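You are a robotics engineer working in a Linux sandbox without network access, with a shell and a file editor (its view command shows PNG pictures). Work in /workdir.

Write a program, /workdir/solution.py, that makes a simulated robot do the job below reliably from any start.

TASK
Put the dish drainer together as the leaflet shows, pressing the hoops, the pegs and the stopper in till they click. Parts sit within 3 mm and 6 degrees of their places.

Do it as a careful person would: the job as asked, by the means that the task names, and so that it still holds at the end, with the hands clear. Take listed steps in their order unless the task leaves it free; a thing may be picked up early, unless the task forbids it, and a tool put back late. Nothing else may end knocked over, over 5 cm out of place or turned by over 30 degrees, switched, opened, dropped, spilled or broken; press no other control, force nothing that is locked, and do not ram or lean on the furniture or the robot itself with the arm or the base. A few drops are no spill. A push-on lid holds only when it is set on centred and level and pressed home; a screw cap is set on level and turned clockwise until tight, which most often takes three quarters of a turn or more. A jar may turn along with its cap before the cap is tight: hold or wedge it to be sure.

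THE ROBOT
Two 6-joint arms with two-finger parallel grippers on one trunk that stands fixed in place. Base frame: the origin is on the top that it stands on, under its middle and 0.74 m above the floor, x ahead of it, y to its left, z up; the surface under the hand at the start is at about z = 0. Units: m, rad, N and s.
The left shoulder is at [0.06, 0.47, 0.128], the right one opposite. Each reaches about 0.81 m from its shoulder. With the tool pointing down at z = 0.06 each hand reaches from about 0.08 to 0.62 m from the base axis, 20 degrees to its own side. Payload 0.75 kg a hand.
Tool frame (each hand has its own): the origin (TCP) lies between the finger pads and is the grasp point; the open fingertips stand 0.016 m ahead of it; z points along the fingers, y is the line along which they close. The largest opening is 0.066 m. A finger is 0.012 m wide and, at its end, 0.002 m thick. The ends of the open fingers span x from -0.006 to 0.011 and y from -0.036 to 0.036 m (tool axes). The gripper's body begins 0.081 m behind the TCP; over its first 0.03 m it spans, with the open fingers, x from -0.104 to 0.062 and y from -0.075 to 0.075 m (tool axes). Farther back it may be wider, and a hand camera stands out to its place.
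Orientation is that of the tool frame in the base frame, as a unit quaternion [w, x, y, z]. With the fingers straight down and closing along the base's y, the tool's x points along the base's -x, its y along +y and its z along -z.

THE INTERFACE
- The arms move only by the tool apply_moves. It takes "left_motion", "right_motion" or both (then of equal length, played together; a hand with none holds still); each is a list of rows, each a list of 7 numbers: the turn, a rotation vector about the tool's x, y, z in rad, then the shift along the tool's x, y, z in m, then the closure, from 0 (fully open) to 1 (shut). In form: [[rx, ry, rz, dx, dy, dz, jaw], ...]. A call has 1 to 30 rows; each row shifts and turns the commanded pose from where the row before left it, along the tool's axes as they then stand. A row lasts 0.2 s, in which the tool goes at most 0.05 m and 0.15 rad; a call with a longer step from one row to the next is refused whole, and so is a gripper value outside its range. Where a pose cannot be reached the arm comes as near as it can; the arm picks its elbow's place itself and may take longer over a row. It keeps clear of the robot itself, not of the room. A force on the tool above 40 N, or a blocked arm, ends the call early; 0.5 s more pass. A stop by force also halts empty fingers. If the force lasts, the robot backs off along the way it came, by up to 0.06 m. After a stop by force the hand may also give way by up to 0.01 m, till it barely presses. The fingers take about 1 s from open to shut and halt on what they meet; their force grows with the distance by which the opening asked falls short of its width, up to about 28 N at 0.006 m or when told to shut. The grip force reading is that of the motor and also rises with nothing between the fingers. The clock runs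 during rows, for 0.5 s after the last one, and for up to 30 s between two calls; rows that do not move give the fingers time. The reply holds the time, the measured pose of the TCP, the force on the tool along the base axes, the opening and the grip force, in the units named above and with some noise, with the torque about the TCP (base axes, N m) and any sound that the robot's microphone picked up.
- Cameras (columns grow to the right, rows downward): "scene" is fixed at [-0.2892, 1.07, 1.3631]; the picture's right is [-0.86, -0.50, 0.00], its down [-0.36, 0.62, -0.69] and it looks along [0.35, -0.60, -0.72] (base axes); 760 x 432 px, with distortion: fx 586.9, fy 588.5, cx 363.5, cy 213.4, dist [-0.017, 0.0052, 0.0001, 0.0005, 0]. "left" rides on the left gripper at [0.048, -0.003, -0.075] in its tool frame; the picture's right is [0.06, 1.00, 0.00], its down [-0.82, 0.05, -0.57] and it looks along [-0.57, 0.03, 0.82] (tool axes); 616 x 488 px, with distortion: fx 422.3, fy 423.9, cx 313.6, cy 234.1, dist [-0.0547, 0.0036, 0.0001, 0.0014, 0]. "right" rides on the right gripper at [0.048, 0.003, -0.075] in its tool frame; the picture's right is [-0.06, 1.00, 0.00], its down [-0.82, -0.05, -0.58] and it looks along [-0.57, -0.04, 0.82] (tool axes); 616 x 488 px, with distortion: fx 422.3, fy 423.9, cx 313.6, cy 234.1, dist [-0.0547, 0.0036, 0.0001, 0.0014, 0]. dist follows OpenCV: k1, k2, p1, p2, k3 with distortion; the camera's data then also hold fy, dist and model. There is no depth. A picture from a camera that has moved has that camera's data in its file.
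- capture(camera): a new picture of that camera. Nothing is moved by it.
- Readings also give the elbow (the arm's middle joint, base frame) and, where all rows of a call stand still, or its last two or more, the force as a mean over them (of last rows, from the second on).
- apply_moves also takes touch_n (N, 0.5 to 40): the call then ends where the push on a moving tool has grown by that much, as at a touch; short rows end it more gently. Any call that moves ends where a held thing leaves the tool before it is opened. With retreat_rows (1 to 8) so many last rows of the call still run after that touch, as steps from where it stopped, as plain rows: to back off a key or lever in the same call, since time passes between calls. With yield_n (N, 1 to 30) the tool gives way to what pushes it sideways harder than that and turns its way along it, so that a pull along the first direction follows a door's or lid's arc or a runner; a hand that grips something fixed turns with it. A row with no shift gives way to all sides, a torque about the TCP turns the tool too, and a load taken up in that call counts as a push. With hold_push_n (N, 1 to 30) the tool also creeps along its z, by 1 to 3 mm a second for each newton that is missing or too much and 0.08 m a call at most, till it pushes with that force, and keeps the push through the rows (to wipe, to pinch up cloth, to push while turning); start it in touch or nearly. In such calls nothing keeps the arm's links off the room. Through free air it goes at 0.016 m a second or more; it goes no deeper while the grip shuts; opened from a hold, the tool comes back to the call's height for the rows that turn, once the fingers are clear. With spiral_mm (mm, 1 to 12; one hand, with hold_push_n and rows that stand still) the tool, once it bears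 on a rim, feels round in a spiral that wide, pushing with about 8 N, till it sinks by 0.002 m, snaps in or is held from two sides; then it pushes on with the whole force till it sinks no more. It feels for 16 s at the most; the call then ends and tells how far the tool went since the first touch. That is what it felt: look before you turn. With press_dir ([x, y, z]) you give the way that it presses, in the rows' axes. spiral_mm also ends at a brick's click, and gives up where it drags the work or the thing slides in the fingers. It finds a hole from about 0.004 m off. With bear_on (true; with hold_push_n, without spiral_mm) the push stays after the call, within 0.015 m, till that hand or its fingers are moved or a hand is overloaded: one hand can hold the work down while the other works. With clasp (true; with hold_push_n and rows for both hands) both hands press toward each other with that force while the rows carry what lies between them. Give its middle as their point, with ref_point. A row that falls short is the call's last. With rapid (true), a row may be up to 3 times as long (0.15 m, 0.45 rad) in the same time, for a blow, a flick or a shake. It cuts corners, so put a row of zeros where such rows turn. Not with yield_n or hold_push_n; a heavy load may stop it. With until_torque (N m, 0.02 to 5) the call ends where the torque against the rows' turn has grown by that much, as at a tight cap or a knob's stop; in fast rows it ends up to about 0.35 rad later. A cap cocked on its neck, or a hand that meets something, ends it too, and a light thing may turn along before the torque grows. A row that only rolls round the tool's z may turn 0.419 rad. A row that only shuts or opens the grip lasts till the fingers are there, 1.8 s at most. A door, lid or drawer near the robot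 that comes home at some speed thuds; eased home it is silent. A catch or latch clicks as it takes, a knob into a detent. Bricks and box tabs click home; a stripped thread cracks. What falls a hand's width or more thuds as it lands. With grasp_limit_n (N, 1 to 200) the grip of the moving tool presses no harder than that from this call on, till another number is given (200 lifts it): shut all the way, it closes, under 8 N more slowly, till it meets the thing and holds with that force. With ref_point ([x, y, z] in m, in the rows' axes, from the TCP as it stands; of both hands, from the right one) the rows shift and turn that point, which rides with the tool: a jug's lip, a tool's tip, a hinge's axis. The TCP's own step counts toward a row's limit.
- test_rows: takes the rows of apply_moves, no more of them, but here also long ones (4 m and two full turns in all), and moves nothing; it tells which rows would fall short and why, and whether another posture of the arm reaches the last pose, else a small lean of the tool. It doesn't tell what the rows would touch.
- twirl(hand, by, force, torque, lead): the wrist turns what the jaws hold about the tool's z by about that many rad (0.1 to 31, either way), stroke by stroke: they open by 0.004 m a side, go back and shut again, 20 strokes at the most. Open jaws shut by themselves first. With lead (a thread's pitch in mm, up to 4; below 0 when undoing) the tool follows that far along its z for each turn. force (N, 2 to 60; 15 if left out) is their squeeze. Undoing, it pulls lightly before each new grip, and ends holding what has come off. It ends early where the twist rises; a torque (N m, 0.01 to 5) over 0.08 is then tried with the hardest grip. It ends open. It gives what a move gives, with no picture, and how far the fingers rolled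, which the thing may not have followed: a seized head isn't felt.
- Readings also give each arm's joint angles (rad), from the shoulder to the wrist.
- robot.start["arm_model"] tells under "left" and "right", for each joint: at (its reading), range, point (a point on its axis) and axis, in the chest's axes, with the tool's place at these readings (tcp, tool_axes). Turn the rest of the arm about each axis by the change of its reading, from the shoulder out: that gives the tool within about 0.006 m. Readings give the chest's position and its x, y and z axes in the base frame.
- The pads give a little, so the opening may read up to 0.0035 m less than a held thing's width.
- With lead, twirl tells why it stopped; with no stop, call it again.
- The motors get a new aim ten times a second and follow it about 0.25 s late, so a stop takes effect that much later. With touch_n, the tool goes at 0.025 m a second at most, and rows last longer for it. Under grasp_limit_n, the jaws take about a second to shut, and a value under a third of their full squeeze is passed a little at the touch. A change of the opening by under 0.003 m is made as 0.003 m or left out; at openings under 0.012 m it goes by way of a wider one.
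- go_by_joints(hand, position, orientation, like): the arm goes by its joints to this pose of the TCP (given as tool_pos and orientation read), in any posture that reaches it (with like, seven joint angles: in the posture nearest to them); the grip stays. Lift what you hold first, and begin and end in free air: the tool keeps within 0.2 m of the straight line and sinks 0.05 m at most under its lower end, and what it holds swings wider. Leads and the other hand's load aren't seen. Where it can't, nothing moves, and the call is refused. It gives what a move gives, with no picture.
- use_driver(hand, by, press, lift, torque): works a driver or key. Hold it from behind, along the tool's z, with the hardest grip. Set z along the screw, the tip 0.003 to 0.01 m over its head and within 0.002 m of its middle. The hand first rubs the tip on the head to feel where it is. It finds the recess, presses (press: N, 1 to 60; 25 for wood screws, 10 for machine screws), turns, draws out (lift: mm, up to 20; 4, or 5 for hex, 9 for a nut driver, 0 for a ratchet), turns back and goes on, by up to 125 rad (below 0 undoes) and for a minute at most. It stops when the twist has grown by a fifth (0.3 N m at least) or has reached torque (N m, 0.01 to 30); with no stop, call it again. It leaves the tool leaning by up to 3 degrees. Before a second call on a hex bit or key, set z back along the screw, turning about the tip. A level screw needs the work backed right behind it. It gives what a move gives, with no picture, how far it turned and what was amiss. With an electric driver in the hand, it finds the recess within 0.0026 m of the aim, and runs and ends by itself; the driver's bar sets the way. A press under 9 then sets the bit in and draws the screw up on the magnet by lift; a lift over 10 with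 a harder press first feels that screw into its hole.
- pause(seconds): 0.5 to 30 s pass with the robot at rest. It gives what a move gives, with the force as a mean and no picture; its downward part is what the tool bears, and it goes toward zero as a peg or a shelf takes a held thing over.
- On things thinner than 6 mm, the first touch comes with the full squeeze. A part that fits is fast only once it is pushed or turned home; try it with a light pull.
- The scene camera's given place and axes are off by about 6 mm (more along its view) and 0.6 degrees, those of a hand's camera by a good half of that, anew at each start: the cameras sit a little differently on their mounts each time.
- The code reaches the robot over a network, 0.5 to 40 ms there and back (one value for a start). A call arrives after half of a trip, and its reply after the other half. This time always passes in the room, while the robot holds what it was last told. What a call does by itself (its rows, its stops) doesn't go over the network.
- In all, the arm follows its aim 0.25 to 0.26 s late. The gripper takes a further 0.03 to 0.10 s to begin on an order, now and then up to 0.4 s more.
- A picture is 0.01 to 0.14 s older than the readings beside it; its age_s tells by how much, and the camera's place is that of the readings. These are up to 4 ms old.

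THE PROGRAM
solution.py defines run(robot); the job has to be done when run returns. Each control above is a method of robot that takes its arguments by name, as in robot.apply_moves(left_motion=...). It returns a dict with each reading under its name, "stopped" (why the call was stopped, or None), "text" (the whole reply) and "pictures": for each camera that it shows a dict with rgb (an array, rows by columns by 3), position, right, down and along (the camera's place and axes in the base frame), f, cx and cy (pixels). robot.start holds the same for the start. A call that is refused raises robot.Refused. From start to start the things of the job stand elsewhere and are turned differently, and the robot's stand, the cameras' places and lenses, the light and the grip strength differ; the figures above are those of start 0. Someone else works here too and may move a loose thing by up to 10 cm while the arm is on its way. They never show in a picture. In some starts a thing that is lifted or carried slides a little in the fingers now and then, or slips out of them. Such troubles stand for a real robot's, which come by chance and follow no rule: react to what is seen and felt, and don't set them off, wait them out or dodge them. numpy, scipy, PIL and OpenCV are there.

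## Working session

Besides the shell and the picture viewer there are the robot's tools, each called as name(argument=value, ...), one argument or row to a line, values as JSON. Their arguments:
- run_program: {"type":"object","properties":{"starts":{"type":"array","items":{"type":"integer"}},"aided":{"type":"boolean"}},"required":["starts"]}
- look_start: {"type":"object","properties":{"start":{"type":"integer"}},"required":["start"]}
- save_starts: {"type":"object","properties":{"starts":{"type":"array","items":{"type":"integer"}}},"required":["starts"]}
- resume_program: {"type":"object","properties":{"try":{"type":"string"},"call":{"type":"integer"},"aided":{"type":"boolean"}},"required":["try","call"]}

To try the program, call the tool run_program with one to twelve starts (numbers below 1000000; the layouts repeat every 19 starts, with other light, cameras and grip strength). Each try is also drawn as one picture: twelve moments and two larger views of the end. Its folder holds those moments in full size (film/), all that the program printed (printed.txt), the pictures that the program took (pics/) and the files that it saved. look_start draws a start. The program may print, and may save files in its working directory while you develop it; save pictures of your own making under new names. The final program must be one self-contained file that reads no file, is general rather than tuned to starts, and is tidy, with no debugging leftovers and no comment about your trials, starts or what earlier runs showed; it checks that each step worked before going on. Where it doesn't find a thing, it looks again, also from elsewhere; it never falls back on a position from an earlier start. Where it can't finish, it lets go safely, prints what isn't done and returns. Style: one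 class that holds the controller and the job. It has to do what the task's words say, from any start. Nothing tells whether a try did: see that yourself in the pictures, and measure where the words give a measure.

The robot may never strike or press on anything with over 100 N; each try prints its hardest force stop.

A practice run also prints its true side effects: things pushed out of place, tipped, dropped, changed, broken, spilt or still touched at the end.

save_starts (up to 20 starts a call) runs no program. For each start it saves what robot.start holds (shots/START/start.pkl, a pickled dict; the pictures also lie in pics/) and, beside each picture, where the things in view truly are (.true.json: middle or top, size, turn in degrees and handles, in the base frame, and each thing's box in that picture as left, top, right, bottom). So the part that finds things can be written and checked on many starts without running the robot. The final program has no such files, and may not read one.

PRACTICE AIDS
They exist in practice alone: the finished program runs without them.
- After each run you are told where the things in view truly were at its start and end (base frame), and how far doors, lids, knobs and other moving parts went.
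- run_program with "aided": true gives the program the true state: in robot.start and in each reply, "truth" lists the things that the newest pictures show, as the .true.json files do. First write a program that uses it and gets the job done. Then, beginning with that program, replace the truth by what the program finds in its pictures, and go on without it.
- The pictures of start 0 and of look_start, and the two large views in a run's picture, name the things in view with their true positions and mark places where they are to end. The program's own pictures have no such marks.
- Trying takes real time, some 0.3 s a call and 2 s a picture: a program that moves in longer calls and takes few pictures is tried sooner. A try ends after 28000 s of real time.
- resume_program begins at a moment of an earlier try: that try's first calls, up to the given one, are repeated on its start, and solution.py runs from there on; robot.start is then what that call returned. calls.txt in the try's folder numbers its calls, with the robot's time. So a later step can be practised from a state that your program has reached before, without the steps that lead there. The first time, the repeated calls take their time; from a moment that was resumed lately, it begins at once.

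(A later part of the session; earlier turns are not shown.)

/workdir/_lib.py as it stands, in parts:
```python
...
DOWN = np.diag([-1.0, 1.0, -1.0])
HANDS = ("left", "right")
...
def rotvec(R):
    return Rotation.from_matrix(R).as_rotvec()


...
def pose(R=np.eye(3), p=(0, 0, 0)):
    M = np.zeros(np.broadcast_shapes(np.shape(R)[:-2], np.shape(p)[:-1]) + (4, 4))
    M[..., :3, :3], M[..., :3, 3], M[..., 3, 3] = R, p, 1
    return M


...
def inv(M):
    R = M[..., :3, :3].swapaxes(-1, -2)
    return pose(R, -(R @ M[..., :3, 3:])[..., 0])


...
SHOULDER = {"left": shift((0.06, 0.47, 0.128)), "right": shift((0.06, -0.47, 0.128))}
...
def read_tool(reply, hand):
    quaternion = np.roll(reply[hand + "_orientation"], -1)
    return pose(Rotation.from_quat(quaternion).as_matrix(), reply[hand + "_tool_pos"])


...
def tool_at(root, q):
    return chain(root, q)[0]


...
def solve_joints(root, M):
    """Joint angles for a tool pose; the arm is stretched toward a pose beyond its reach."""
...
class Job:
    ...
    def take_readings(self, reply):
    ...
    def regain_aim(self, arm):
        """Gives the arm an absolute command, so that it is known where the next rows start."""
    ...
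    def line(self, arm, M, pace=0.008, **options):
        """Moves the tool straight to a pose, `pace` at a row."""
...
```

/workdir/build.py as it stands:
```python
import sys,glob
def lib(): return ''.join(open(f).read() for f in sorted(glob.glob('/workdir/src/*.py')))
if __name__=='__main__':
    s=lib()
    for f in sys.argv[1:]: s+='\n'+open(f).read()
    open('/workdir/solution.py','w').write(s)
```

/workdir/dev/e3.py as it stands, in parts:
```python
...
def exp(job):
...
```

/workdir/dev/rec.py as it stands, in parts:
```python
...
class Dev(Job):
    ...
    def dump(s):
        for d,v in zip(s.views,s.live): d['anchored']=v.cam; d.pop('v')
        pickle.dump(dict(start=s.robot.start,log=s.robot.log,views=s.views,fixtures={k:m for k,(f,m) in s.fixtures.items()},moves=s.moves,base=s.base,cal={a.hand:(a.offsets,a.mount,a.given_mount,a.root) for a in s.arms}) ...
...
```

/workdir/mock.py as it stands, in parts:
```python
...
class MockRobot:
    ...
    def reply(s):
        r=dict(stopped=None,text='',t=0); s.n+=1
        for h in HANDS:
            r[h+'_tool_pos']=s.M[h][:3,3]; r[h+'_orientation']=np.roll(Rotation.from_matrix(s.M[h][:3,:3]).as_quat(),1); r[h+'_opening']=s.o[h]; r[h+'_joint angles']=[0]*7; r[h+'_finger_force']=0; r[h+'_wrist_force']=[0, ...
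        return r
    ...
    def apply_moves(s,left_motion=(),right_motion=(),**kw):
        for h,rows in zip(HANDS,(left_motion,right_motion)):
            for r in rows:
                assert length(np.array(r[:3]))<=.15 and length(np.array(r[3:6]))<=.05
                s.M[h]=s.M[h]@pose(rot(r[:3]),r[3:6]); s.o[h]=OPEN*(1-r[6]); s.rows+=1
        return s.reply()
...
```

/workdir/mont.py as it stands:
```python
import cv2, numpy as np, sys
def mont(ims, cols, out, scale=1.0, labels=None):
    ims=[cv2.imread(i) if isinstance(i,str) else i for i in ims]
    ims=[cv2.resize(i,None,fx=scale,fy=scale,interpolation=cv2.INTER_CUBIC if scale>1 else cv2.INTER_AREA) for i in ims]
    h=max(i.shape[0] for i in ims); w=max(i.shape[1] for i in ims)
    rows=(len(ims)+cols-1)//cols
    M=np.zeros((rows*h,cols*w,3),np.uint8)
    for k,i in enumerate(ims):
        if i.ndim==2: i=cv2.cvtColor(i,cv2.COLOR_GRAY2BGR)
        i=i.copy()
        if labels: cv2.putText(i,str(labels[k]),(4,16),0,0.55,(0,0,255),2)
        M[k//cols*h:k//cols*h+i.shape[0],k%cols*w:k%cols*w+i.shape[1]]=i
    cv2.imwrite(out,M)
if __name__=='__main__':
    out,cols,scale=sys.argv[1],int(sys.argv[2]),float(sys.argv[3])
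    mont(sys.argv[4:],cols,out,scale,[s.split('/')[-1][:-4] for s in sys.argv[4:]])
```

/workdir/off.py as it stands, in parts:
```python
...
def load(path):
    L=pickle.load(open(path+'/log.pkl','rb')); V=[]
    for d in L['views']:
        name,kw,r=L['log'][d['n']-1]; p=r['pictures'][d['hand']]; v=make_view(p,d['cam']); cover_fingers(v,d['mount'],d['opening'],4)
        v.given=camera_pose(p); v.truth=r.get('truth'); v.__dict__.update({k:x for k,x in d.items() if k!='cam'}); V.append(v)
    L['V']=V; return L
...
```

run_program(
  starts=[0,1,2],
)

```text
start 0: the program ran to its end; ended at 250 s after 269 calls; force stops 0; side effects: none; picture: runs/006_start0/film.png
truly, at the start (base frame, m): drainer base middle [0.387, 0.067, 0.018], turned -94.0 degrees; cutlery holder middle [0.324, -0.41, 0.054], turned 9.0 degrees; cutlery divider middle [0.343, -0.31, 0.066], turned -90.0 degrees; cutlery holder middle [0.445, -0.321, 0.057], turned 139.0 degrees; cutlery divider middle [0.273, -0.31, 0.066], turned -90.0 degrees; tall plate hoop middle [0.492, 0.39, 0.07], turned -8.0 degrees; tall plate hoop middle [0.448, 0.397, 0.07], turned -8.0 degrees; tall plate hoop middle [0.403, 0.403, 0.07], turned -8.0 degrees; low plate hoop middle [0.359, 0.409, 0.05], turned -8.0 degrees; low plate hoop middle [0.314, 0.415, 0.05], turned -8.0 degrees; low plate hoop middle [0.269, 0.422, 0.05], turned -8.0 degrees; low plate hoop middle [0.225, 0.428, 0.05], turned -8.0 degrees; glass peg middle [0.263, -0.187, 0.062], turned -90.0 degrees; glass peg middle [0.318, -0.187, 0.062], turned -90.0 degrees; glass peg middle [0.373, -0.187, 0.062], turned -90.0 degrees; glass peg middle [0.428, -0.187, 0.062], turned -90.0 degrees
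truly, at the end (base frame, m): drainer base middle [0.387, 0.067, 0.018], turned -94.0 degrees; cutlery holder middle [0.324, -0.41, 0.054], turned 9.0 degrees; cutlery divider middle [0.343, -0.31, 0.066], turned -90.0 degrees; cutlery holder middle [0.445, -0.321, 0.057], turned 139.0 degrees; cutlery divider middle [0.273, -0.31, 0.066], turned -90.0 degrees; tall plate hoop middle [0.492, 0.39, 0.07], turned -8.0 degrees; tall plate hoop middle [0.448, 0.397, 0.07], turned -8.0 degrees; tall plate hoop middle [0.403, 0.403, 0.07], turned -8.0 degrees; low plate hoop middle [0.359, 0.409, 0.05], turned -8.0 degrees; low plate hoop middle [0.314, 0.415, 0.05], turned -8.0 degrees; low plate hoop middle [0.269, 0.422, 0.05], turned -8.0 degrees; low plate hoop middle [0.225, 0.428, 0.05], turned -8.0 degrees; glass peg middle [0.263, -0.187, 0.062], turned -90.0 degrees; glass peg middle [0.318, -0.187, 0.062], turned -90.0 degrees; glass peg middle [0.373, -0.187, 0.062], turned -90.0 degrees; glass peg middle [0.428, -0.187, 0.062], turned -90.0 degrees

start 1: the program ran to its end; ended at 252 s after 269 calls; force stops 0; side effects: none; picture: runs/006_start1/film.png
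truly, at the start (base frame, m): drainer base middle [0.271, 0.025, 0.018], turned 175.0 degrees; cutlery holder middle [0.443, -0.321, 0.057], turned -129.0 degrees; cutlery divider middle [0.296, -0.375, 0.066], turned -89.0 degrees; cutlery holder middle [0.467, -0.41, 0.057], turned 98.0 degrees; cutlery divider middle [0.226, -0.376, 0.066], turned -89.0 degrees; tall plate hoop middle [0.449, 0.324, 0.07], turned 4.0 degrees; tall plate hoop middle [0.404, 0.321, 0.07], turned 4.0 degrees; tall plate hoop middle [0.359, 0.317, 0.07], turned 4.0 degrees; low plate hoop middle [0.315, 0.314, 0.05], turned 4.0 degrees; low plate hoop middle [0.27, 0.31, 0.05], turned 4.0 degrees; low plate hoop middle [0.225, 0.307, 0.05], turned 4.0 degrees; low plate hoop middle [0.18, 0.304, 0.05], turned 4.0 degrees; glass peg middle [0.213, -0.254, 0.062], turned -89.0 degrees; glass peg middle [0.268, -0.252, 0.062], turned -89.0 degrees; glass peg middle [0.323, -0.251, 0.062], turned -89.0 degrees; glass peg middle [0.378, -0.25, 0.062], turned -89.0 degrees
truly, at the end (base frame, m): drainer base middle [0.271, 0.025, 0.018], turned 175.0 degrees; cutlery holder middle [0.443, -0.321, 0.057], turned -129.0 degrees; cutlery divider middle [0.296, -0.375, 0.066], turned -89.0 degrees; cutlery holder middle [0.467, -0.41, 0.057], turned 98.0 degrees; cutlery divider middle [0.226, -0.376, 0.066], turned -89.0 degrees; tall plate hoop middle [0.449, 0.324, 0.07], turned 4.0 degrees; tall plate hoop middle [0.404, 0.321, 0.07], turned 4.0 degrees; tall plate hoop middle [0.359, 0.317, 0.07], turned 4.0 degrees; low plate hoop middle [0.315, 0.314, 0.05], turned 4.0 degrees; low plate hoop middle [0.27, 0.31, 0.05], turned 4.0 degrees; low plate hoop middle [0.225, 0.307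, 0.05], turned 4.0 degrees; low plate hoop middle [0.18, 0.304, 0.05], turned 4.0 degrees; glass peg middle [0.213, -0.254, 0.062], turned -89.0 degrees; glass peg middle [0.268, -0.252, 0.062], turned -89.0 degrees; glass peg middle [0.323, -0.251, 0.062], turned -89.0 degrees; glass peg middle [0.378, -0.25, 0.062], turned -89.0 degrees

start 2: the program ran to its end; ended at 245 s after 269 calls; force stops 0; side effects: none; picture: runs/006_start2/film.png
truly, at the start (base frame, m): drainer base middle [0.282, 0.068, 0.018], turned 12.0 degrees; cutlery holder middle [0.492, -0.369, 0.054], turned -132.0 degrees; cutlery divider middle [0.293, -0.31, 0.066], turned -90.0 degrees; cutlery holder middle [0.332, -0.408, 0.053], turned -85.0 degrees; cutlery divider middle [0.223, -0.31, 0.066], turned -90.0 degrees; tall plate hoop middle [0.455, 0.369, 0.07], turned -4.0 degrees; tall plate hoop middle [0.41, 0.373, 0.07], turned -4.0 degrees; tall plate hoop middle [0.366, 0.376, 0.07], turned -4.0 degrees; low plate hoop middle [0.321, 0.379, 0.05], turned -4.0 degrees; low plate hoop middle [0.276, 0.383, 0.05], turned -4.0 degrees; low plate hoop middle [0.231, 0.386, 0.05], turned -4.0 degrees; low plate hoop middle [0.186, 0.389, 0.05], turned -4.0 degrees; glass peg middle [0.213, -0.187, 0.062], turned -90.0 degrees; glass peg middle [0.268, -0.187, 0.062], turned -90.0 degrees; glass peg middle [0.323, -0.187, 0.062], turned -90.0 degrees; glass peg middle [0.378, -0.187, 0.062], turned -90.0 degrees
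truly, at the end (base frame, m): drainer base middle [0.282, 0.068, 0.018], turned 12.0 degrees; cutlery holder middle [0.492, -0.369, 0.054], turned -132.0 degrees; cutlery divider middle [0.293, -0.31, 0.066], turned -90.0 degrees; cutlery holder middle [0.332, -0.408, 0.053], turned -85.0 degrees; cutlery divider middle [0.223, -0.31, 0.066], turned -90.0 degrees; tall plate hoop middle [0.455, 0.369, 0.07], turned -4.0 degrees; tall plate hoop middle [0.41, 0.373, 0.07], turned -4.0 degrees; tall plate hoop middle [0.366, 0.376, 0.07], turned -4.0 degrees; low plate hoop middle [0.321, 0.379, 0.05], turned -4.0 degrees; low plate hoop middle [0.276, 0.383, 0.05], turned -4.0 degrees; low plate hoop middle [0.231, 0.386, 0.05], turned -4.0 degrees; low plate hoop middle [0.186, 0.389, 0.05], turned -4.0 degrees; glass peg middle [0.213, -0.187, 0.062], turned -90.0 degrees; glass peg middle [0.268, -0.187, 0.062], turned -90.0 degrees; glass peg middle [0.323, -0.187, 0.062], turned -90.0 degrees; glass peg middle [0.378, -0.187, 0.062], turned -90.0 degrees
```

```bash
cd /workdir && python3 -c "import matplotlib; print(matplotlib.__version__)"; cat > plot.py <<'E'
import cv2,numpy as np
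COL=[(200,0,0),(0,0,220),(0,150,0),(0,140,220),(180,0,180),(120,120,0),(0,0,0),(100,100,255)]
def plot(series,title='',w=400,h=280,line=True,lim=None):
    im=np.full((h,w,3),255,np.uint8); X=np.concatenate([s[0] for s in series]); Y=np.concatenate([s[1] for s in series])
    x0,x1,y0,y1=lim or (X.min(),X.max(),Y.min(),Y.max()); px=lambda x,y:(int(35+(x-x0)/(x1-x0+1e-9)*(w-45)),int(h-18-(y-y0)/(y1-y0+1e-9)*(h-38)))
    def ticks(a,b):
        s=10**np.floor(np.log10((b-a)/2+1e-9)); s=s*(1 if (b-a)/s<8 else 2 if (b-a)/s<16 else 5); return np.arange(np.ceil(a/s),b/s+1e-6)*s
    for t in ticks(x0,x1): cv2.line(im,px(t,y0),px(t,y1),(225,225,225)); cv2.putText(im,'%g'%t,(px(t,y0)[0]-8,h-4),0,.35,(0,0,0))
    for t in ticks(y0,y1): cv2.line(im,px(x0,t),px(x1,t),(225,225,225)); cv2.putText(im,'%g'%t,(2,px(x0,t)[1]+3),0,.35,(0,0,0))
    for i,(x,y) in enumerate(series):
        P=[px(a,b) for a,b in zip(x,y)]
        for p in P: cv2.circle(im,p,2,COL[i%8],-1)
        if line:
            for a,b in zip(P,P[1:]): cv2.line(im,a,b,COL[i%8],1,cv2.LINE_AA)
    cv2.putText(im,title,(38,13),0,.42,(0,0,0)); return im
E
cat > a4.py <<'E'
from off import *
from plot import plot
D=[pickle.load(open(f'runs/006_start{k}/data.pkl','rb')) for k in range(3)]
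ims=[]
for j in range(6):
  for tag in ('stair0','stair1','stair2'):
    S=[]
    for d in D:
        for h in (0,1):
            R=[r[2][h] for r in d if r[0]==tag]; a=np.array([r[0][j] for r in R]); q=np.array([r[1][j] for r in R]); S.append(((a-a[-5])*1e3,(q-a[-5])*1e3))
    ims.append(plot(S,f'j{j} {tag}',520,300))
mont(ims,3,'v/a.png')
E
python3 a4.py
```

```text
Traceback (most recent call last):
  File "<string>", line 1, in <module>
    import matplotlib; print(matplotlib.__version__)
    ^^^^^^^^^^^^^^^^^
ModuleNotFoundError: No module named 'matplotlib'
```

View /workdir/v/a.png

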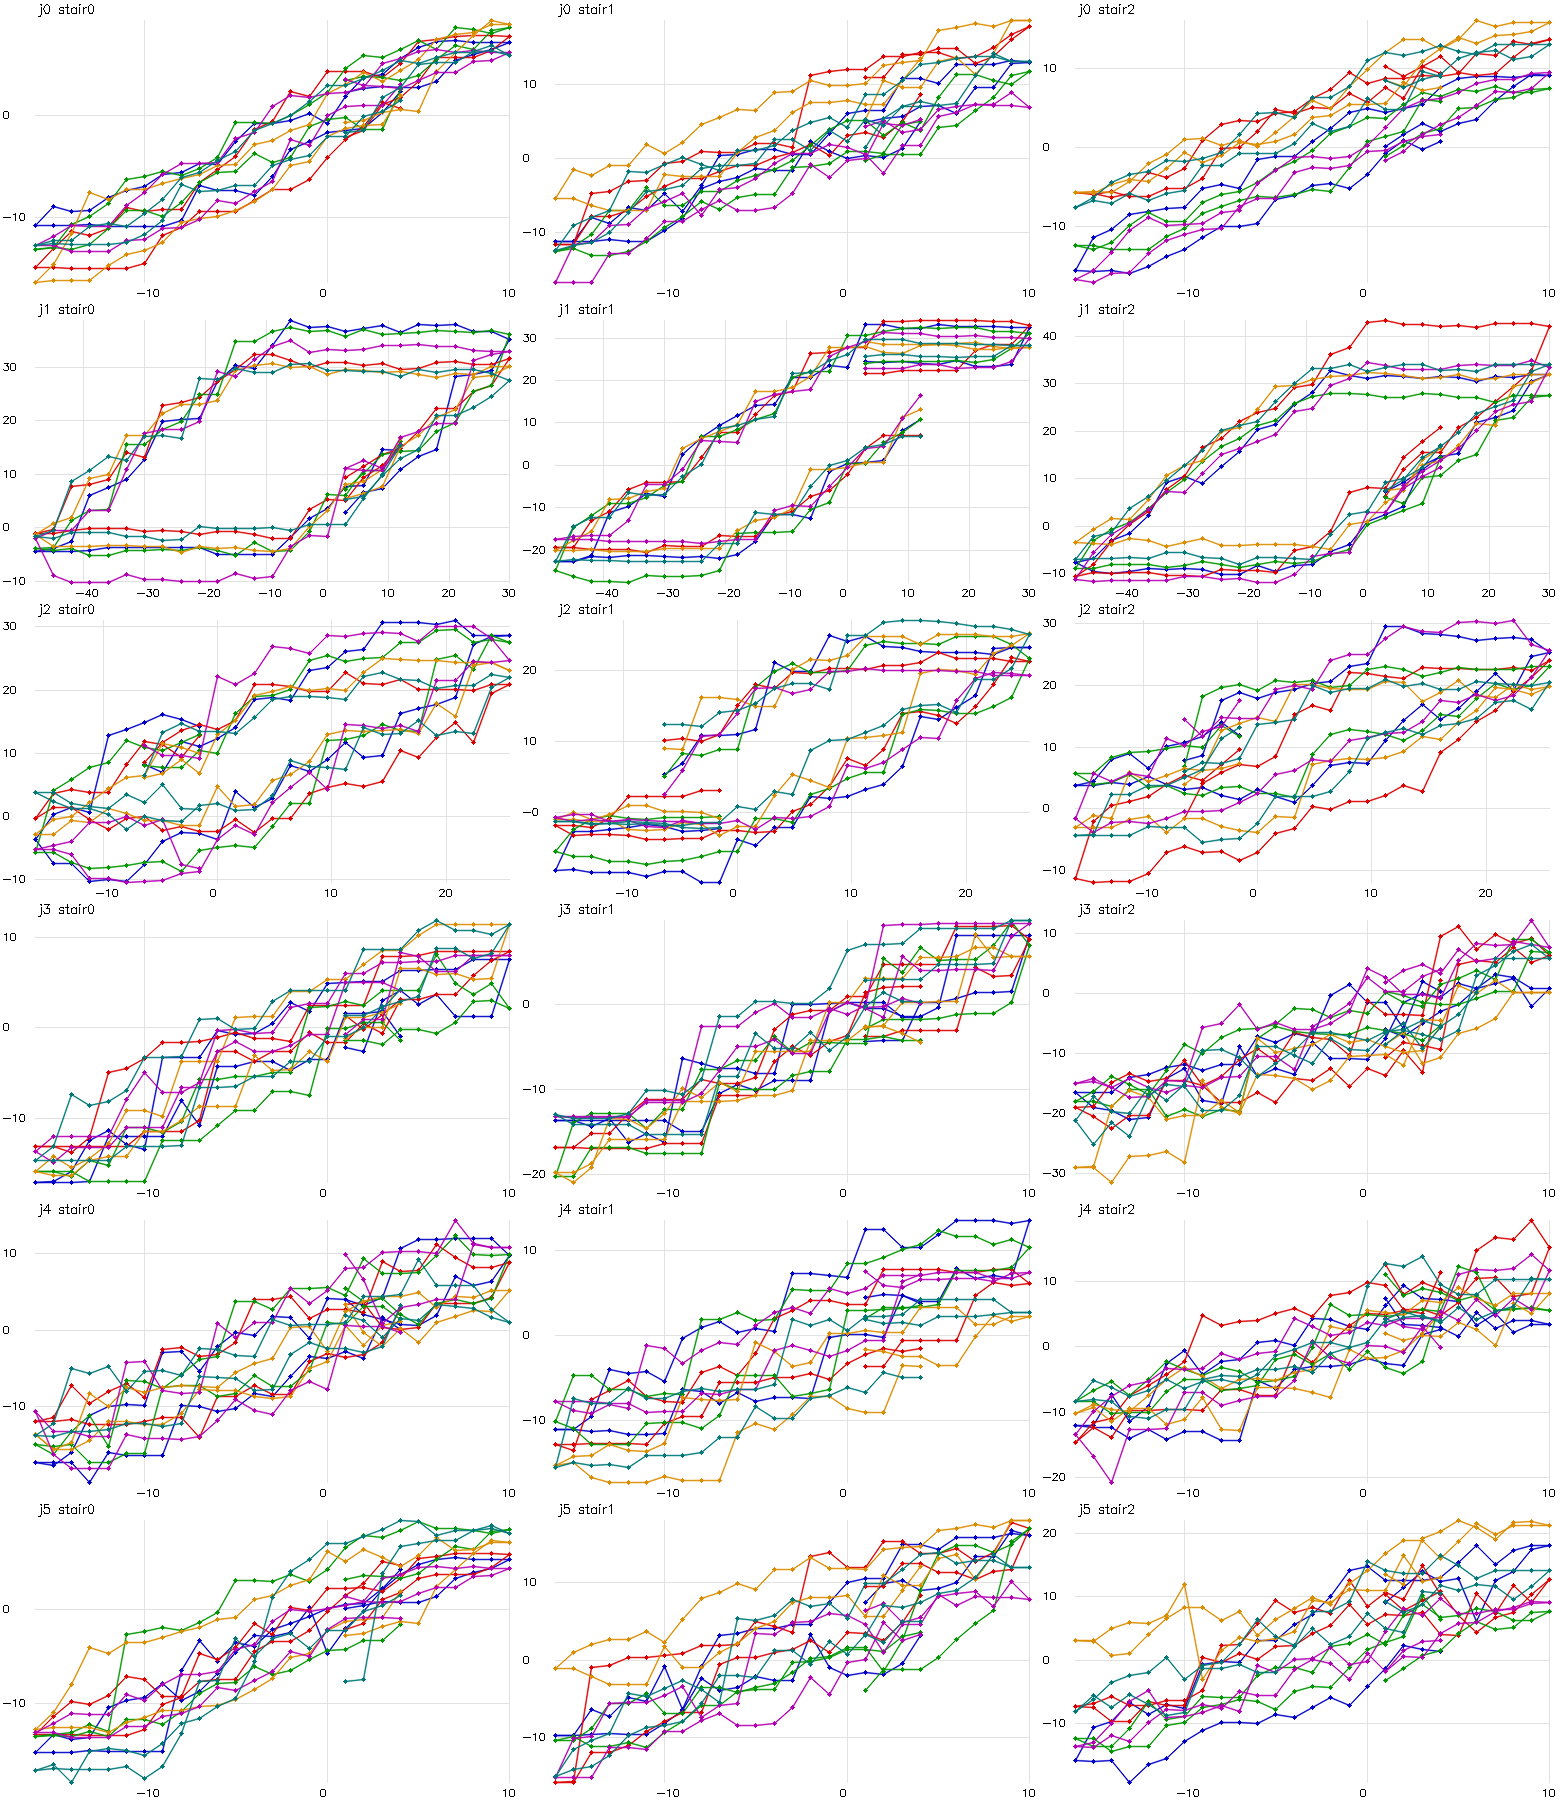

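```bash
cd /workdir && cat > a5.py <<'E'
from off import *
np.set_printoptions(precision=1,suppress=True,linewidth=220,formatter={'float':lambda x:'%6.1f'%x})
k=int(sys.argv[1]); h=int(sys.argv[2]); tag=sys.argv[3]; hand=HANDS[h]
D=pickle.load(open(f'runs/006_start{k}/data.pkl','rb')); L=pickle.load(open(f'runs/006_start{k}/log.pkl','rb'))['log'][2:]
print({a:b for a,b in L[5][2].items() if a.startswith(hand)})
a0=None
for d,(name,kw,r) in zip(D,L):
    if d[0]==tag:
        aim,q,W=d[2][h]; ja=np.array(r[hand+'_joint angles'])[[0,1,3,4,5,6]]
        if a0 is None: a0,j0,q0=aim,ja,q; sg=np.array([-1 if h==0 else 1,1,1,1,1,1])
        T=read_tool(r,hand); A=tool_at(SHOULDER[hand],aim)
        print((aim-a0)*1e3,'|',(q-q0)*1e3,'|',(ja-j0)*1e3*sg,'|',W[:3])
E
python3 a5.py 0 0 stair1
```

```text
{'left_tool_pos': [0.3304, 0.0925, 0.1897], 'left_orientation': [-0.007, -0.001, 1.0, 0.012], 'left_wrist_force': [-6.9, 8.8, -4.0], 'left_ft_torque': [0.11, 0.0, 0.0], 'left_opening': 0.066, 'left_finger_force': 0.1, 'left_joint angles': [0.949, 0.394, 0.0, 1.154, -0.002, 1.623, 0.951], 'left_elbow': [0.159, 0.332, 0.382], "left joints allow a turn about the tool's z of": [4.014, -2.094]}
[   0.0    0.0    0.0    0.0    0.0    0.0] | [   0.0    0.0    0.0    0.0    0.0    0.0] | [  -0.0    0.0    0.0    0.0    0.0    0.0] | [   3.0   -4.9    1.4]
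[   1.0    3.0   -1.6    1.0    1.0    1.0] | [   0.5   -0.1   -0.2    0.0    0.4    2.5] | [  -0.0    0.0    0.0    0.0    0.0   -2.0] | [  -0.1   -1.1   -1.4]
[   2.0    6.0   -3.2    2.0    2.0    2.0] | [   0.8    0.0   -0.4    0.0    0.3    2.8] | [  -0.0    0.0    0.0    0.0    0.0   -2.0] | [   0.3   -1.6   -1.7]
[   3.0    9.0   -4.8    3.0    3.0    3.0] | [   2.1   -0.4    0.3    4.5   -0.4    1.6] | [  -0.0    0.0    0.0   -5.0    0.0    0.0] | [   0.0    1.0   -2.9]
[   4.0   12.0   -6.4    4.0    4.0    4.0] | [   2.3   -0.7    0.6    4.5   -0.4    1.8] | [  -0.0    0.0    0.0   -7.0    0.0    0.0] | [   0.6    0.2   -0.6]
[   5.0   15.0   -8.0    5.0    5.0    5.0] | [   1.1    0.3    0.1    5.0    3.5    2.5] | [   1.0    0.0    2.0   -5.0    3.0   -2.0] | [  -3.4    2.1   -3.5]
[   6.0   18.0   -9.6    6.0    6.0    6.0] | [   4.6   -1.0   -0.1    5.7    2.3    6.0] | [   5.0    0.0    0.0   -5.0    3.0   -5.0] | [  -3.6    3.7   -5.0]
[   7.0   21.0  -11.2    7.0    7.0    7.0] | [   4.6   -1.1   -0.4    5.7    2.6    6.0] | [   5.0    0.0    0.0   -5.0    3.0   -5.0] | [  -3.5    2.7   -2.7]
[   8.0   24.0  -12.8    8.0    8.0    8.0] | [   8.0   -0.7   -0.4    5.8    2.2    9.3] | [   7.0    0.0    0.0   -5.0    3.0   -9.0] | [  -3.9    5.3   -4.0]
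[   9.0   27.0  -14.4    9.0    9.0    9.0] | [   8.0    8.0   -5.9   12.4    9.2    8.6] | [   7.0    9.0   -5.0  -12.0    8.0   -7.0] | [  -2.7    5.0   -3.5]
[   8.0   24.0  -12.8    8.0    8.0    8.0] | [   8.3    8.2   -5.8   12.4    8.8    8.9] | [   7.0    9.0   -5.0  -12.0    8.0   -7.0] | [  -3.0    5.8   -4.6]
[   7.0   21.0  -11.2    7.0    7.0    7.0] | [   7.8    8.3   -6.2   12.4    9.1    8.4] | [   7.0    9.0   -5.0  -12.0    8.0   -7.0] | [  -0.7    1.7   -1.7]
[   6.0   18.0   -9.6    6.0    6.0    6.0] | [   7.8    8.3   -6.2   12.4    9.1    8.4] | [   7.0    9.0   -5.0  -12.0    8.0   -7.0] | [   0.6    1.3   -1.9]
[   5.0   15.0   -8.0    5.0    5.0    5.0] | [   7.8    8.3   -6.2   12.4    9.1    8.4] | [   7.0    9.0   -5.0  -12.0    8.0   -7.0] | [   1.2    0.4   -1.3]
[   4.0   12.0   -6.4    4.0    4.0    4.0] | [   5.3    8.7   -6.7    4.0    7.4    6.8] | [   5.0    9.0   -5.0   -5.0    7.0   -7.0] | [   2.0   -4.5    0.7]
[   3.0    9.0   -4.8    3.0    3.0    3.0] | [   5.9    7.9   -6.0    2.9    5.9    7.5] | [   5.0    9.0   -5.0   -5.0    5.0   -7.0] | [   1.5   -4.5    3.0]
[   2.0    6.0   -3.2    2.0    2.0    2.0] | [   5.9    7.9   -6.0    2.9    5.9    7.5] | [   5.0    9.0   -5.0   -5.0    5.0   -7.0] | [   3.3   -3.4    0.6]
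[   1.0    3.0   -1.6    1.0    1.0    1.0] | [   1.6    8.9   -7.5    3.9    8.1    3.1] | [   1.0    9.0   -5.0   -5.0    5.0   -4.0] | [   3.7   -4.7    2.0]
[   0.0    0.0    0.0    0.0    0.0    0.0] | [   1.6    8.9   -7.5    3.9    8.1    3.1] | [   1.0    9.0   -5.0   -5.0    7.0   -2.0] | [   3.9   -5.7    3.0]
[  -1.0   -3.0    1.6   -1.0   -1.0   -1.0] | [   1.1   -1.3   -1.6    4.5    2.3    2.6] | [  -0.0    0.0   -2.0   -5.0    3.0   -2.0] | [   4.0   -4.9    4.1]
[  -2.0   -6.0    3.2   -2.0   -2.0   -2.0] | [  -1.5   -0.8   -2.3    4.5    2.6    0.0] | [  -2.0    0.0   -2.0   -5.0    1.0    2.0] | [   5.2   -5.9    2.3]
[  -3.0   -9.0    4.8   -3.0   -3.0   -3.0] | [  -4.3   -3.6    0.2    4.4    2.9   -2.8] | [  -6.0   -3.0    2.0   -5.0    1.0    3.0] | [   4.8   -6.1    2.8]
[  -4.0  -12.0    6.4   -4.0   -4.0   -4.0] | [  -4.3   -3.6    0.2    4.4    2.9   -2.8] | [  -6.0   -3.0    2.0   -5.0    1.0    3.0] | [   5.6   -6.1    2.8]
[  -5.0  -15.0    8.0   -5.0   -5.0   -5.0] | [  -3.7  -10.2    4.6   -3.8   -3.9   -3.3] | [  -6.0   -9.0    5.0    4.0   -4.0    3.0] | [   3.8   -6.9    2.9]
[  -6.0  -18.0    9.6   -6.0   -6.0   -6.0] | [  -3.7  -10.2    4.3   -3.8   -3.6   -3.3] | [  -6.0   -9.0    5.0    4.0   -4.0    3.0] | [   4.1   -5.1    0.8]
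[  -7.0  -21.0   11.2   -7.0   -7.0   -7.0] | [  -4.3  -12.8    4.5   -3.2   -4.0   -4.0] | [  -6.0  -12.0    5.0    4.0   -4.0    3.0] | [   3.2   -5.9    1.6]
[  -8.0  -24.0   12.8   -8.0   -8.0   -8.0] | [  -4.6  -15.0    5.5   -3.2   -2.8   -4.2] | [  -6.0  -16.0    7.0    4.0   -4.0    5.0] | [   3.6   -6.6    2.8]
[  -9.0  -27.0   14.4   -9.0   -9.0   -9.0] | [  -8.5  -17.8    6.3   -2.7   -3.5   -8.3] | [  -9.0  -17.0    7.0    4.0   -4.0    9.0] | [   5.2   -6.6    2.9]
[ -10.0  -30.0   16.0  -10.0  -10.0  -10.0] | [ -12.0  -21.8    8.8   -2.1   -4.8  -13.8] | [ -13.0  -21.0    9.0    4.0   -4.0   12.0] | [   4.3   -6.1    3.4]
[ -11.0  -33.0   17.6  -11.0  -11.0  -11.0] | [  -9.6  -31.7   15.8  -11.9   -9.9   -8.3] | [ -11.0  -31.0   16.0   11.0   -9.0   10.0] | [   3.5   -5.8    2.9]
[ -12.0  -36.0   19.2  -12.0  -12.0  -12.0] | [ -11.9  -31.0   15.4  -10.8   -8.7  -12.7] | [ -13.0  -30.0   16.0   11.0   -9.0   12.0] | [   3.9   -5.7    4.6]
[ -13.0  -39.0   20.8  -13.0  -13.0  -13.0] | [ -11.6  -34.1   17.1  -11.9   -8.9  -12.3] | [ -13.0  -33.0   18.0   11.0   -9.0   12.0] | [   3.6   -6.1    2.5]
[ -14.0  -42.0   22.4  -14.0  -14.0  -14.0] | [ -13.7  -35.6   18.7   -9.1   -8.4  -14.7] | [ -13.0  -35.0   19.0   11.0   -9.0   14.0] | [   3.9   -6.0    1.9]
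[ -15.0  -45.0   24.0  -15.0  -15.0  -15.0] | [ -12.9  -45.7   25.4  -10.0  -13.9  -13.8] | [ -13.0  -45.0   26.0   11.0  -14.0   14.0] | [   4.7   -7.1    3.7]
[ -16.0  -48.0   25.6  -16.0  -16.0  -16.0] | [ -16.2  -47.1   25.6   -9.3  -15.5  -17.1] | [ -16.0  -45.0   26.0   11.0  -14.0   17.0] | [   4.4   -6.7    3.6]
[ -17.0  -51.0   27.2  -17.0  -17.0  -17.0] | [ -16.2  -47.1   25.6   -9.3  -15.5  -17.1] | [ -16.0  -45.0   26.0   11.0  -14.0   17.0] | [   4.4   -5.9    3.5]
[ -16.0  -48.0   25.6  -16.0  -16.0  -16.0] | [ -16.2  -47.1   25.6   -9.3  -15.5  -17.1] | [ -16.0  -45.0   26.0   11.0  -14.0   17.0] | [   4.2   -5.9    1.8]
[ -15.0  -45.0   24.0  -15.0  -15.0  -15.0] | [ -16.1  -45.9   24.6   -9.3  -15.7  -17.1] | [ -16.0  -45.0   26.0   11.0  -16.0   17.0] | [   4.3   -5.4    3.4]
[ -14.0  -42.0   22.4  -14.0  -14.0  -14.0] | [ -15.9  -46.2   24.8   -9.3  -15.6  -16.9] | [ -16.0  -45.0   26.0   11.0  -16.0   17.0] | [   2.2   -5.0    3.0]
[ -13.0  -39.0   20.8  -13.0  -13.0  -13.0] | [ -16.1  -45.8   24.9   -9.3  -16.0  -17.1] | [ -16.0  -45.0   26.0   11.0  -16.0   17.0] | [   1.2   -2.8    0.0]
[ -12.0  -36.0   19.2  -12.0  -12.0  -12.0] | [ -16.1  -45.8   24.9   -9.3  -16.0  -17.1] | [ -16.0  -45.0   26.0   11.0  -16.0   17.0] | [   2.1   -2.1   -0.1]
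[ -11.0  -33.0   17.6  -11.0  -11.0  -11.0] | [ -14.7  -45.9   24.9   -9.3  -16.0  -15.7] | [ -14.0  -45.0   26.0   11.0  -16.0   16.0] | [  -1.0   -1.0   -0.3]
[ -10.0  -30.0   16.0  -10.0  -10.0  -10.0] | [ -13.1  -46.2   25.5  -10.6  -10.7  -13.9] | [ -14.0  -45.0   26.0   11.0  -13.0   14.0] | [  -2.0    2.8   -4.7]
[  -9.0  -27.0   14.4   -9.0   -9.0   -9.0] | [  -9.0  -45.9   25.6  -10.6  -11.1   -9.9] | [  -9.0  -45.0   26.0   11.0  -13.0    9.0] | [  -1.8    1.5   -1.5]
[  -8.0  -24.0   12.8   -8.0   -8.0   -8.0] | [  -8.1  -46.5   27.1   -6.2  -12.4  -11.4] | [  -9.0  -45.0   26.0    5.0  -13.0   10.0] | [  -3.4    6.0   -4.9]
[  -7.0  -21.0   11.2   -7.0   -7.0   -7.0] | [  -7.5  -45.4   26.4   -5.1  -11.2  -10.9] | [  -9.0  -45.0   26.0    4.0  -13.0   12.0] | [  -3.0    5.7   -4.4]
[  -6.0  -18.0    9.6   -6.0   -6.0   -6.0] | [  -6.2  -42.3   27.2   -5.7  -12.2   -9.6] | [  -9.0  -42.0   26.0    4.0  -13.0   10.0] | [  -3.7    5.0   -3.8]
[  -5.0  -15.0    8.0   -5.0   -5.0   -5.0] | [  -6.6  -36.1   22.2   -4.6  -11.7  -10.1] | [  -7.0  -37.0   23.0    4.0  -13.0   10.0] | [  -4.5    4.8   -4.6]
[  -4.0  -12.0    6.4   -4.0   -4.0   -4.0] | [  -6.6  -36.1   22.2   -4.6  -11.7  -10.1] | [  -7.0  -37.0   23.0    4.0  -13.0   10.0] | [  -3.7    4.6   -4.1]
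[  -3.0   -9.0    4.8   -3.0   -3.0   -3.0] | [  -2.6  -37.1   23.4   -4.6  -11.9   -4.1] | [  -4.0  -37.0   25.0    4.0  -13.0    5.0] | [  -3.5    4.7   -4.8]
[  -2.0   -6.0    3.2   -2.0   -2.0   -2.0] | [  -4.0  -25.9   14.0    3.5   -4.7   -8.4] | [  -4.0  -26.0   16.0   -3.0   -6.0    9.0] | [  -3.6    5.6   -5.1]
[  -1.0   -3.0    1.6   -1.0   -1.0   -1.0] | [  -4.9  -23.9   13.3    4.6   -4.3   -9.4] | [  -4.0  -24.0   14.0   -3.0   -6.0    9.0] | [  -3.3    4.2   -3.7]
[   0.0    0.0    0.0    0.0    0.0    0.0] | [  -4.5  -23.7   13.1    4.6   -4.3   -9.1] | [  -4.0  -24.0   14.0   -3.0   -6.0    9.0] | [  -4.3    4.9   -3.9]
[   1.0    3.0   -1.6    1.0    1.0    1.0] | [  -4.7  -23.4   13.2    4.6   -4.7   -9.3] | [  -4.0  -23.0   14.0   -3.0   -6.0    9.0] | [  -3.0    5.2   -2.7]
[   2.0    6.0   -3.2    2.0    2.0    2.0] | [  -3.5  -16.1    9.2    2.8    0.3   -7.8] | [  -4.0  -16.0   11.0   -3.0   -2.0    7.0] | [  -4.4    5.0   -4.6]
[   3.0    9.0   -4.8    3.0    3.0    3.0] | [   0.1  -13.6    7.6    2.9   -0.7   -4.2] | [  -0.0  -12.0    9.0   -3.0   -2.0    3.0] | [  -3.9    4.4   -4.2]
```

```bash
cd /workdir && cat > a4.py <<'E'
from off import *
from plot import plot
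D=[pickle.load(open(f'runs/006_start{k}/data.pkl','rb')) for k in range(3)]
ims=[]
for j in range(6):
  for tags in (('stair0',),('rand0_1',),('rand0_5',),('rand1_5',)):
    S=[]
    for d in D:
        for h in (0,1):
            I=[i for i,r in enumerate(d) if r[0] in tags]; a=np.array([d[i][2][h][0][j] for i in I]); q=np.array([d[i][2][h][1][j] for i in I]); q0=np.array([d[i-1][2][h][1][j] for i in I]); S.append(((q0-a)*1e3,(q-a)*1e3))
    ims.append(plot(S,f'j{j} {tags}',430,290,False))
mont(ims,4,'v/a.png')
# is the pose made of ticks?
L=pickle.load(open('runs/006_start0/log.pkl','rb'))['log'][2:]
ja=np.array([r['left_joint angles'] for _,_,r in L])[:,[0,1,3,4,5,6]]; P=np.array([r['left_tool_pos'] for _,_,r in L])
tick=2*np.pi/4096
for j in range(6):
    z=np.exp(2j*np.pi*ja[:,j]/tick).mean(); print(j,abs(z),np.angle(z)/2/np.pi)
off=np.angle(np.exp(2j*np.pi*ja/tick).mean(0))/2/np.pi; snap=(np.round(ja/tick-off)+off)*tick
for A in (ja,snap):
    Q=A*np.array([-1,1,1,-1,1,-1]); 
    q=np.array([solve_joints(SHOULDER['left'],read_tool(r,'left')) for _,_,r in L]); o=(q-Q).mean(0); print(o*1e3,(q-Q).std(0)*1e3)
    f=lambda o:(tool_at(SHOULDER['left'],Q+o)[:,:3,3]-P).ravel(); s=least_squares(f,o); print('pos res',s.fun.reshape(-1,3).std(0)*1e3)
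E
python3 a4.py
```

```text
0 0.0843663568008971 -0.05565247884201313
1 0.15816012407603564 -0.35780000617093094
2 0.11334938744430839 0.24998511348911095
3 0.10639330124663576 0.03236530190052811
4 0.10089245628102624 -0.4221012513329106
5 0.030817569512990778 -0.3680135012665449
[-0.26 -1.75  2.11  0.64 -0.96 -1.14] [0.75 0.88 1.15 1.11 1.25 1.14]
pos res [0.24 0.22 0.31]
[-0.21 -1.81  2.11  0.59 -0.92 -1.17] [0.88 0.99 1.17 1.09 1.35 1.22]
pos res [0.29 0.26 0.37]
```

View /workdir/v/a.png

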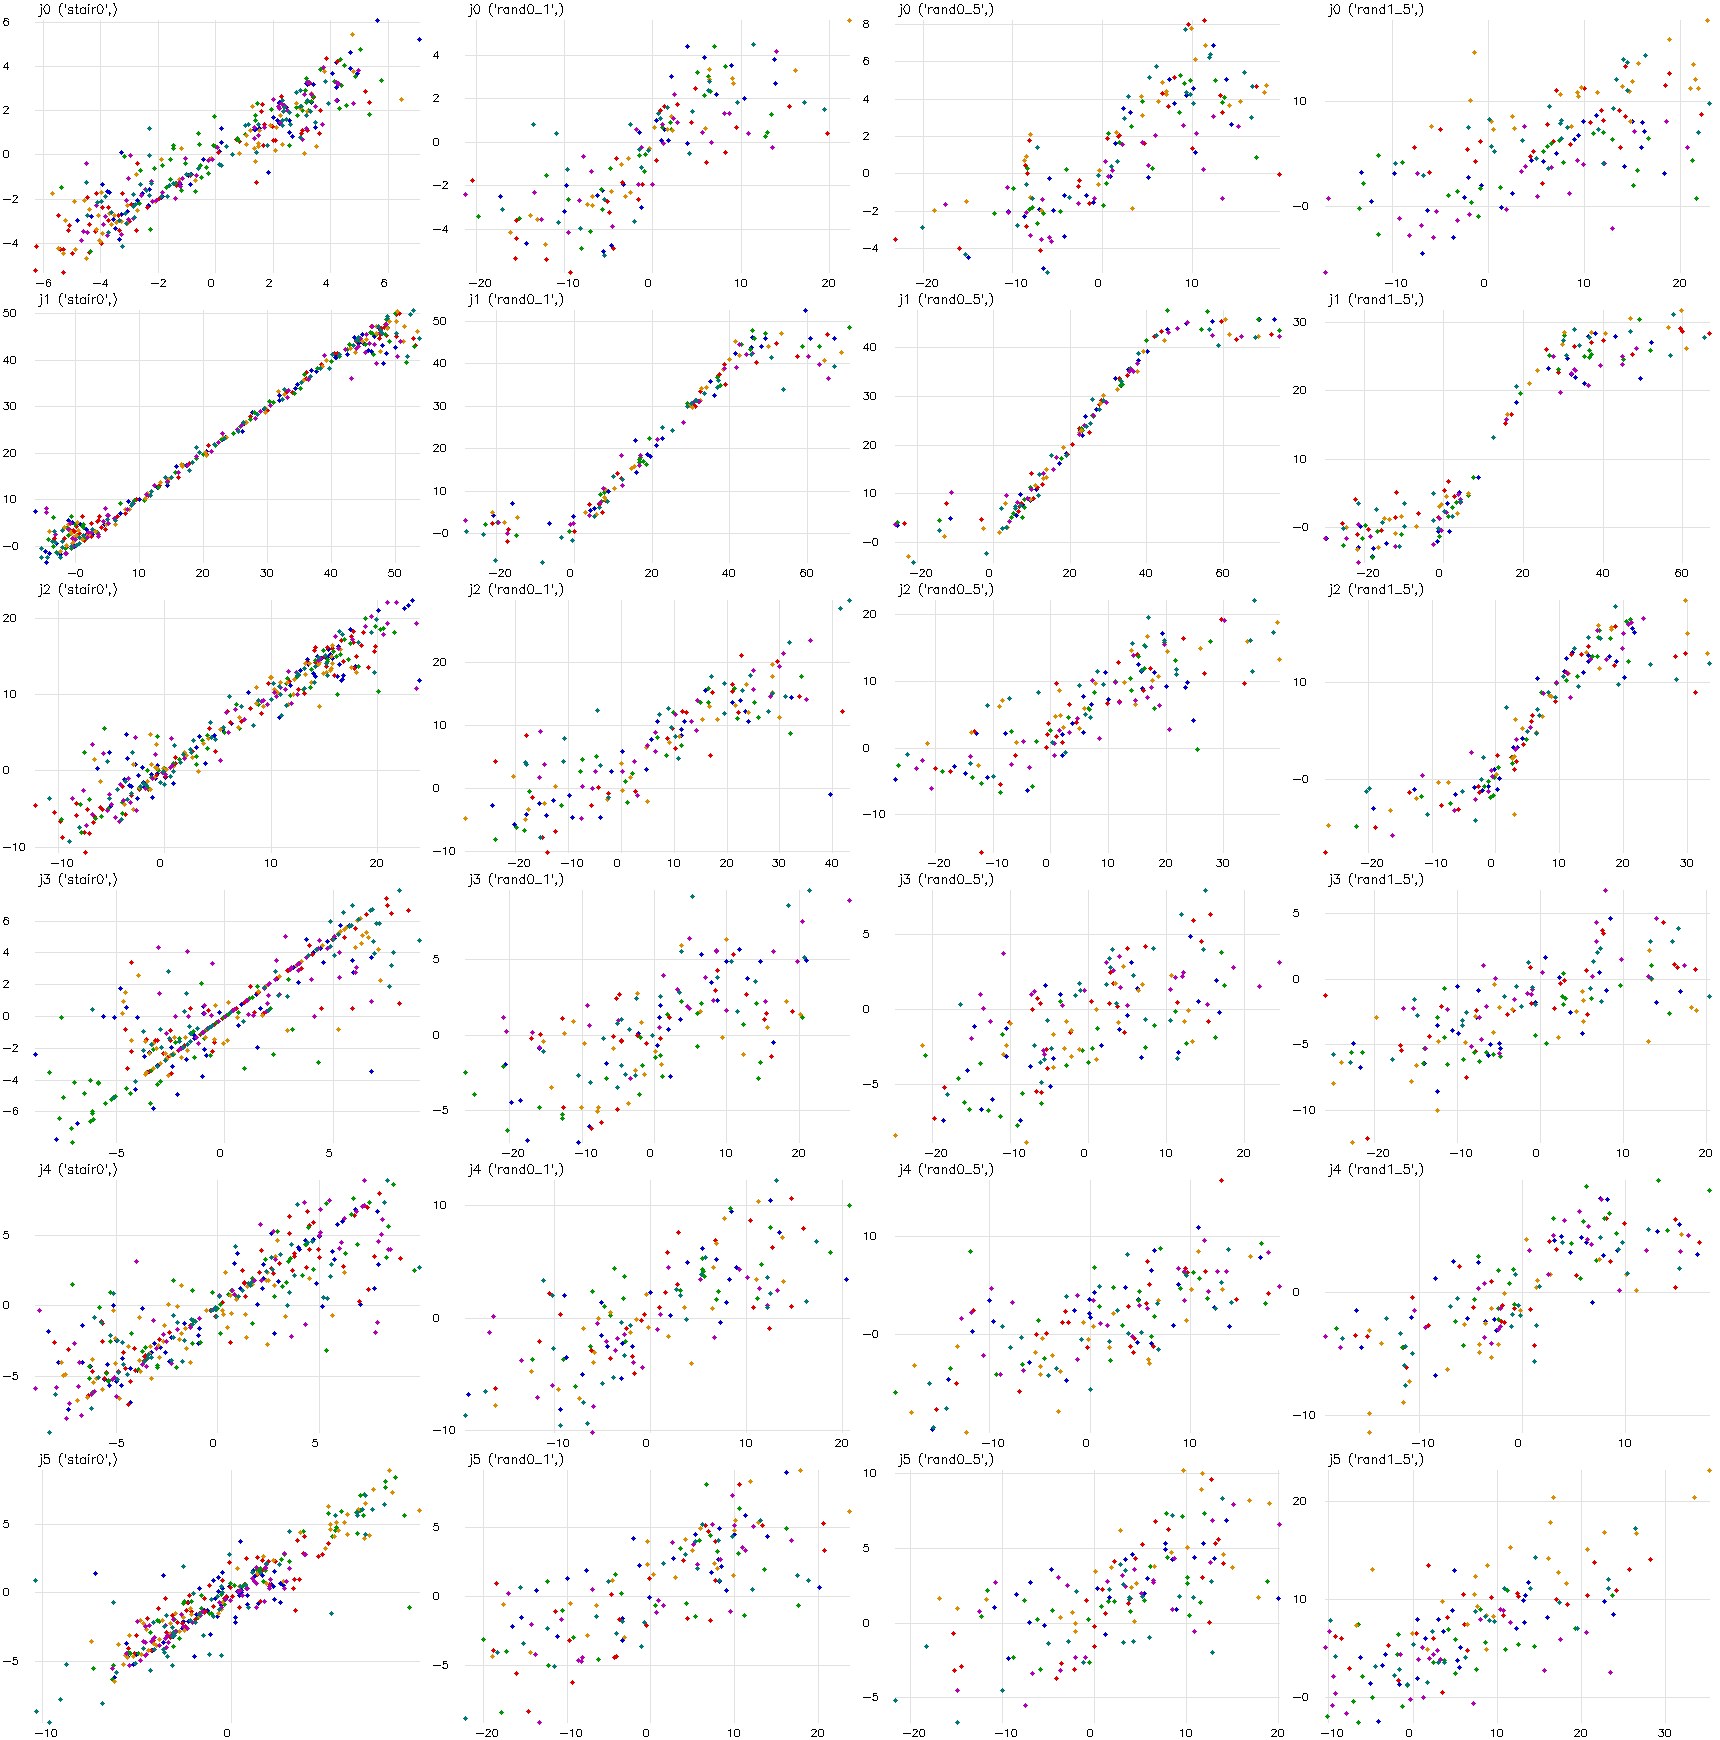

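```bash
cd /workdir && cat > dev/e4.py <<'E'
def both(job,paths):
    rows={}
    for arm,path in zip(job.arms,paths):
        P=tool_at(arm.given_root,np.vstack([arm.aim,path])); S=inv(P[:-1])@P[1:]
        rows[arm.hand+'_motion']=np.c_[rotvec(S[:,:3,:3]),S[:,:3,3],np.zeros(len(S))].tolist(); arm.aim=path[-1]
    job.take_readings(job.robot.apply_moves(**rows))
    DATA.append((job.tag,0,[(a.aim,a.q,np.r_[job.reply[a.hand+'_wrist_force'],job.reply[a.hand+'_ft_torque']]) for a in job.arms]))
DATA=[]
def exp(job):
    print(job.robot.start['text'])
    print(job.robot.test_rows(left_motion=[[0,0,0,0,0,0.01,0]])['text'])
    print(job.robot.test_rows(left_motion=[[0,0,0,-1,0,0.0,0]])['text'])
    for arm in job.arms: job.regain_aim(arm)
    print(job.reply['text'])
    Q=[solve_joints(a.root,pose(DOWN,(0.33,s*0.09,0.2))) for a,s in zip(job.arms,(1,-1))]
    job.tag='go'; both(job,[np.linspace(a.aim,q,11)[1:] for a,q in zip(job.arms,Q)])
    W=np.eye(6)[5]*0.04
    for j,s in ((3,1),(4,1),(0,.6),(2,1.6)):
        job.tag='j%d'%j
        for d in np.r_[np.arange(1,17),np.arange(15,-10,-1),np.arange(-8,1)]:
            q,p=[q+d*s*1e-3*np.eye(6)[j] for q in Q]; both(job,[np.array([q,q]),np.array([p+W,p])])
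    pickle.dump(DATA,open('data.pkl','wb'))
E
python3 build.py dev/rec.py dev/e4.py
```

```text
(no output)
```

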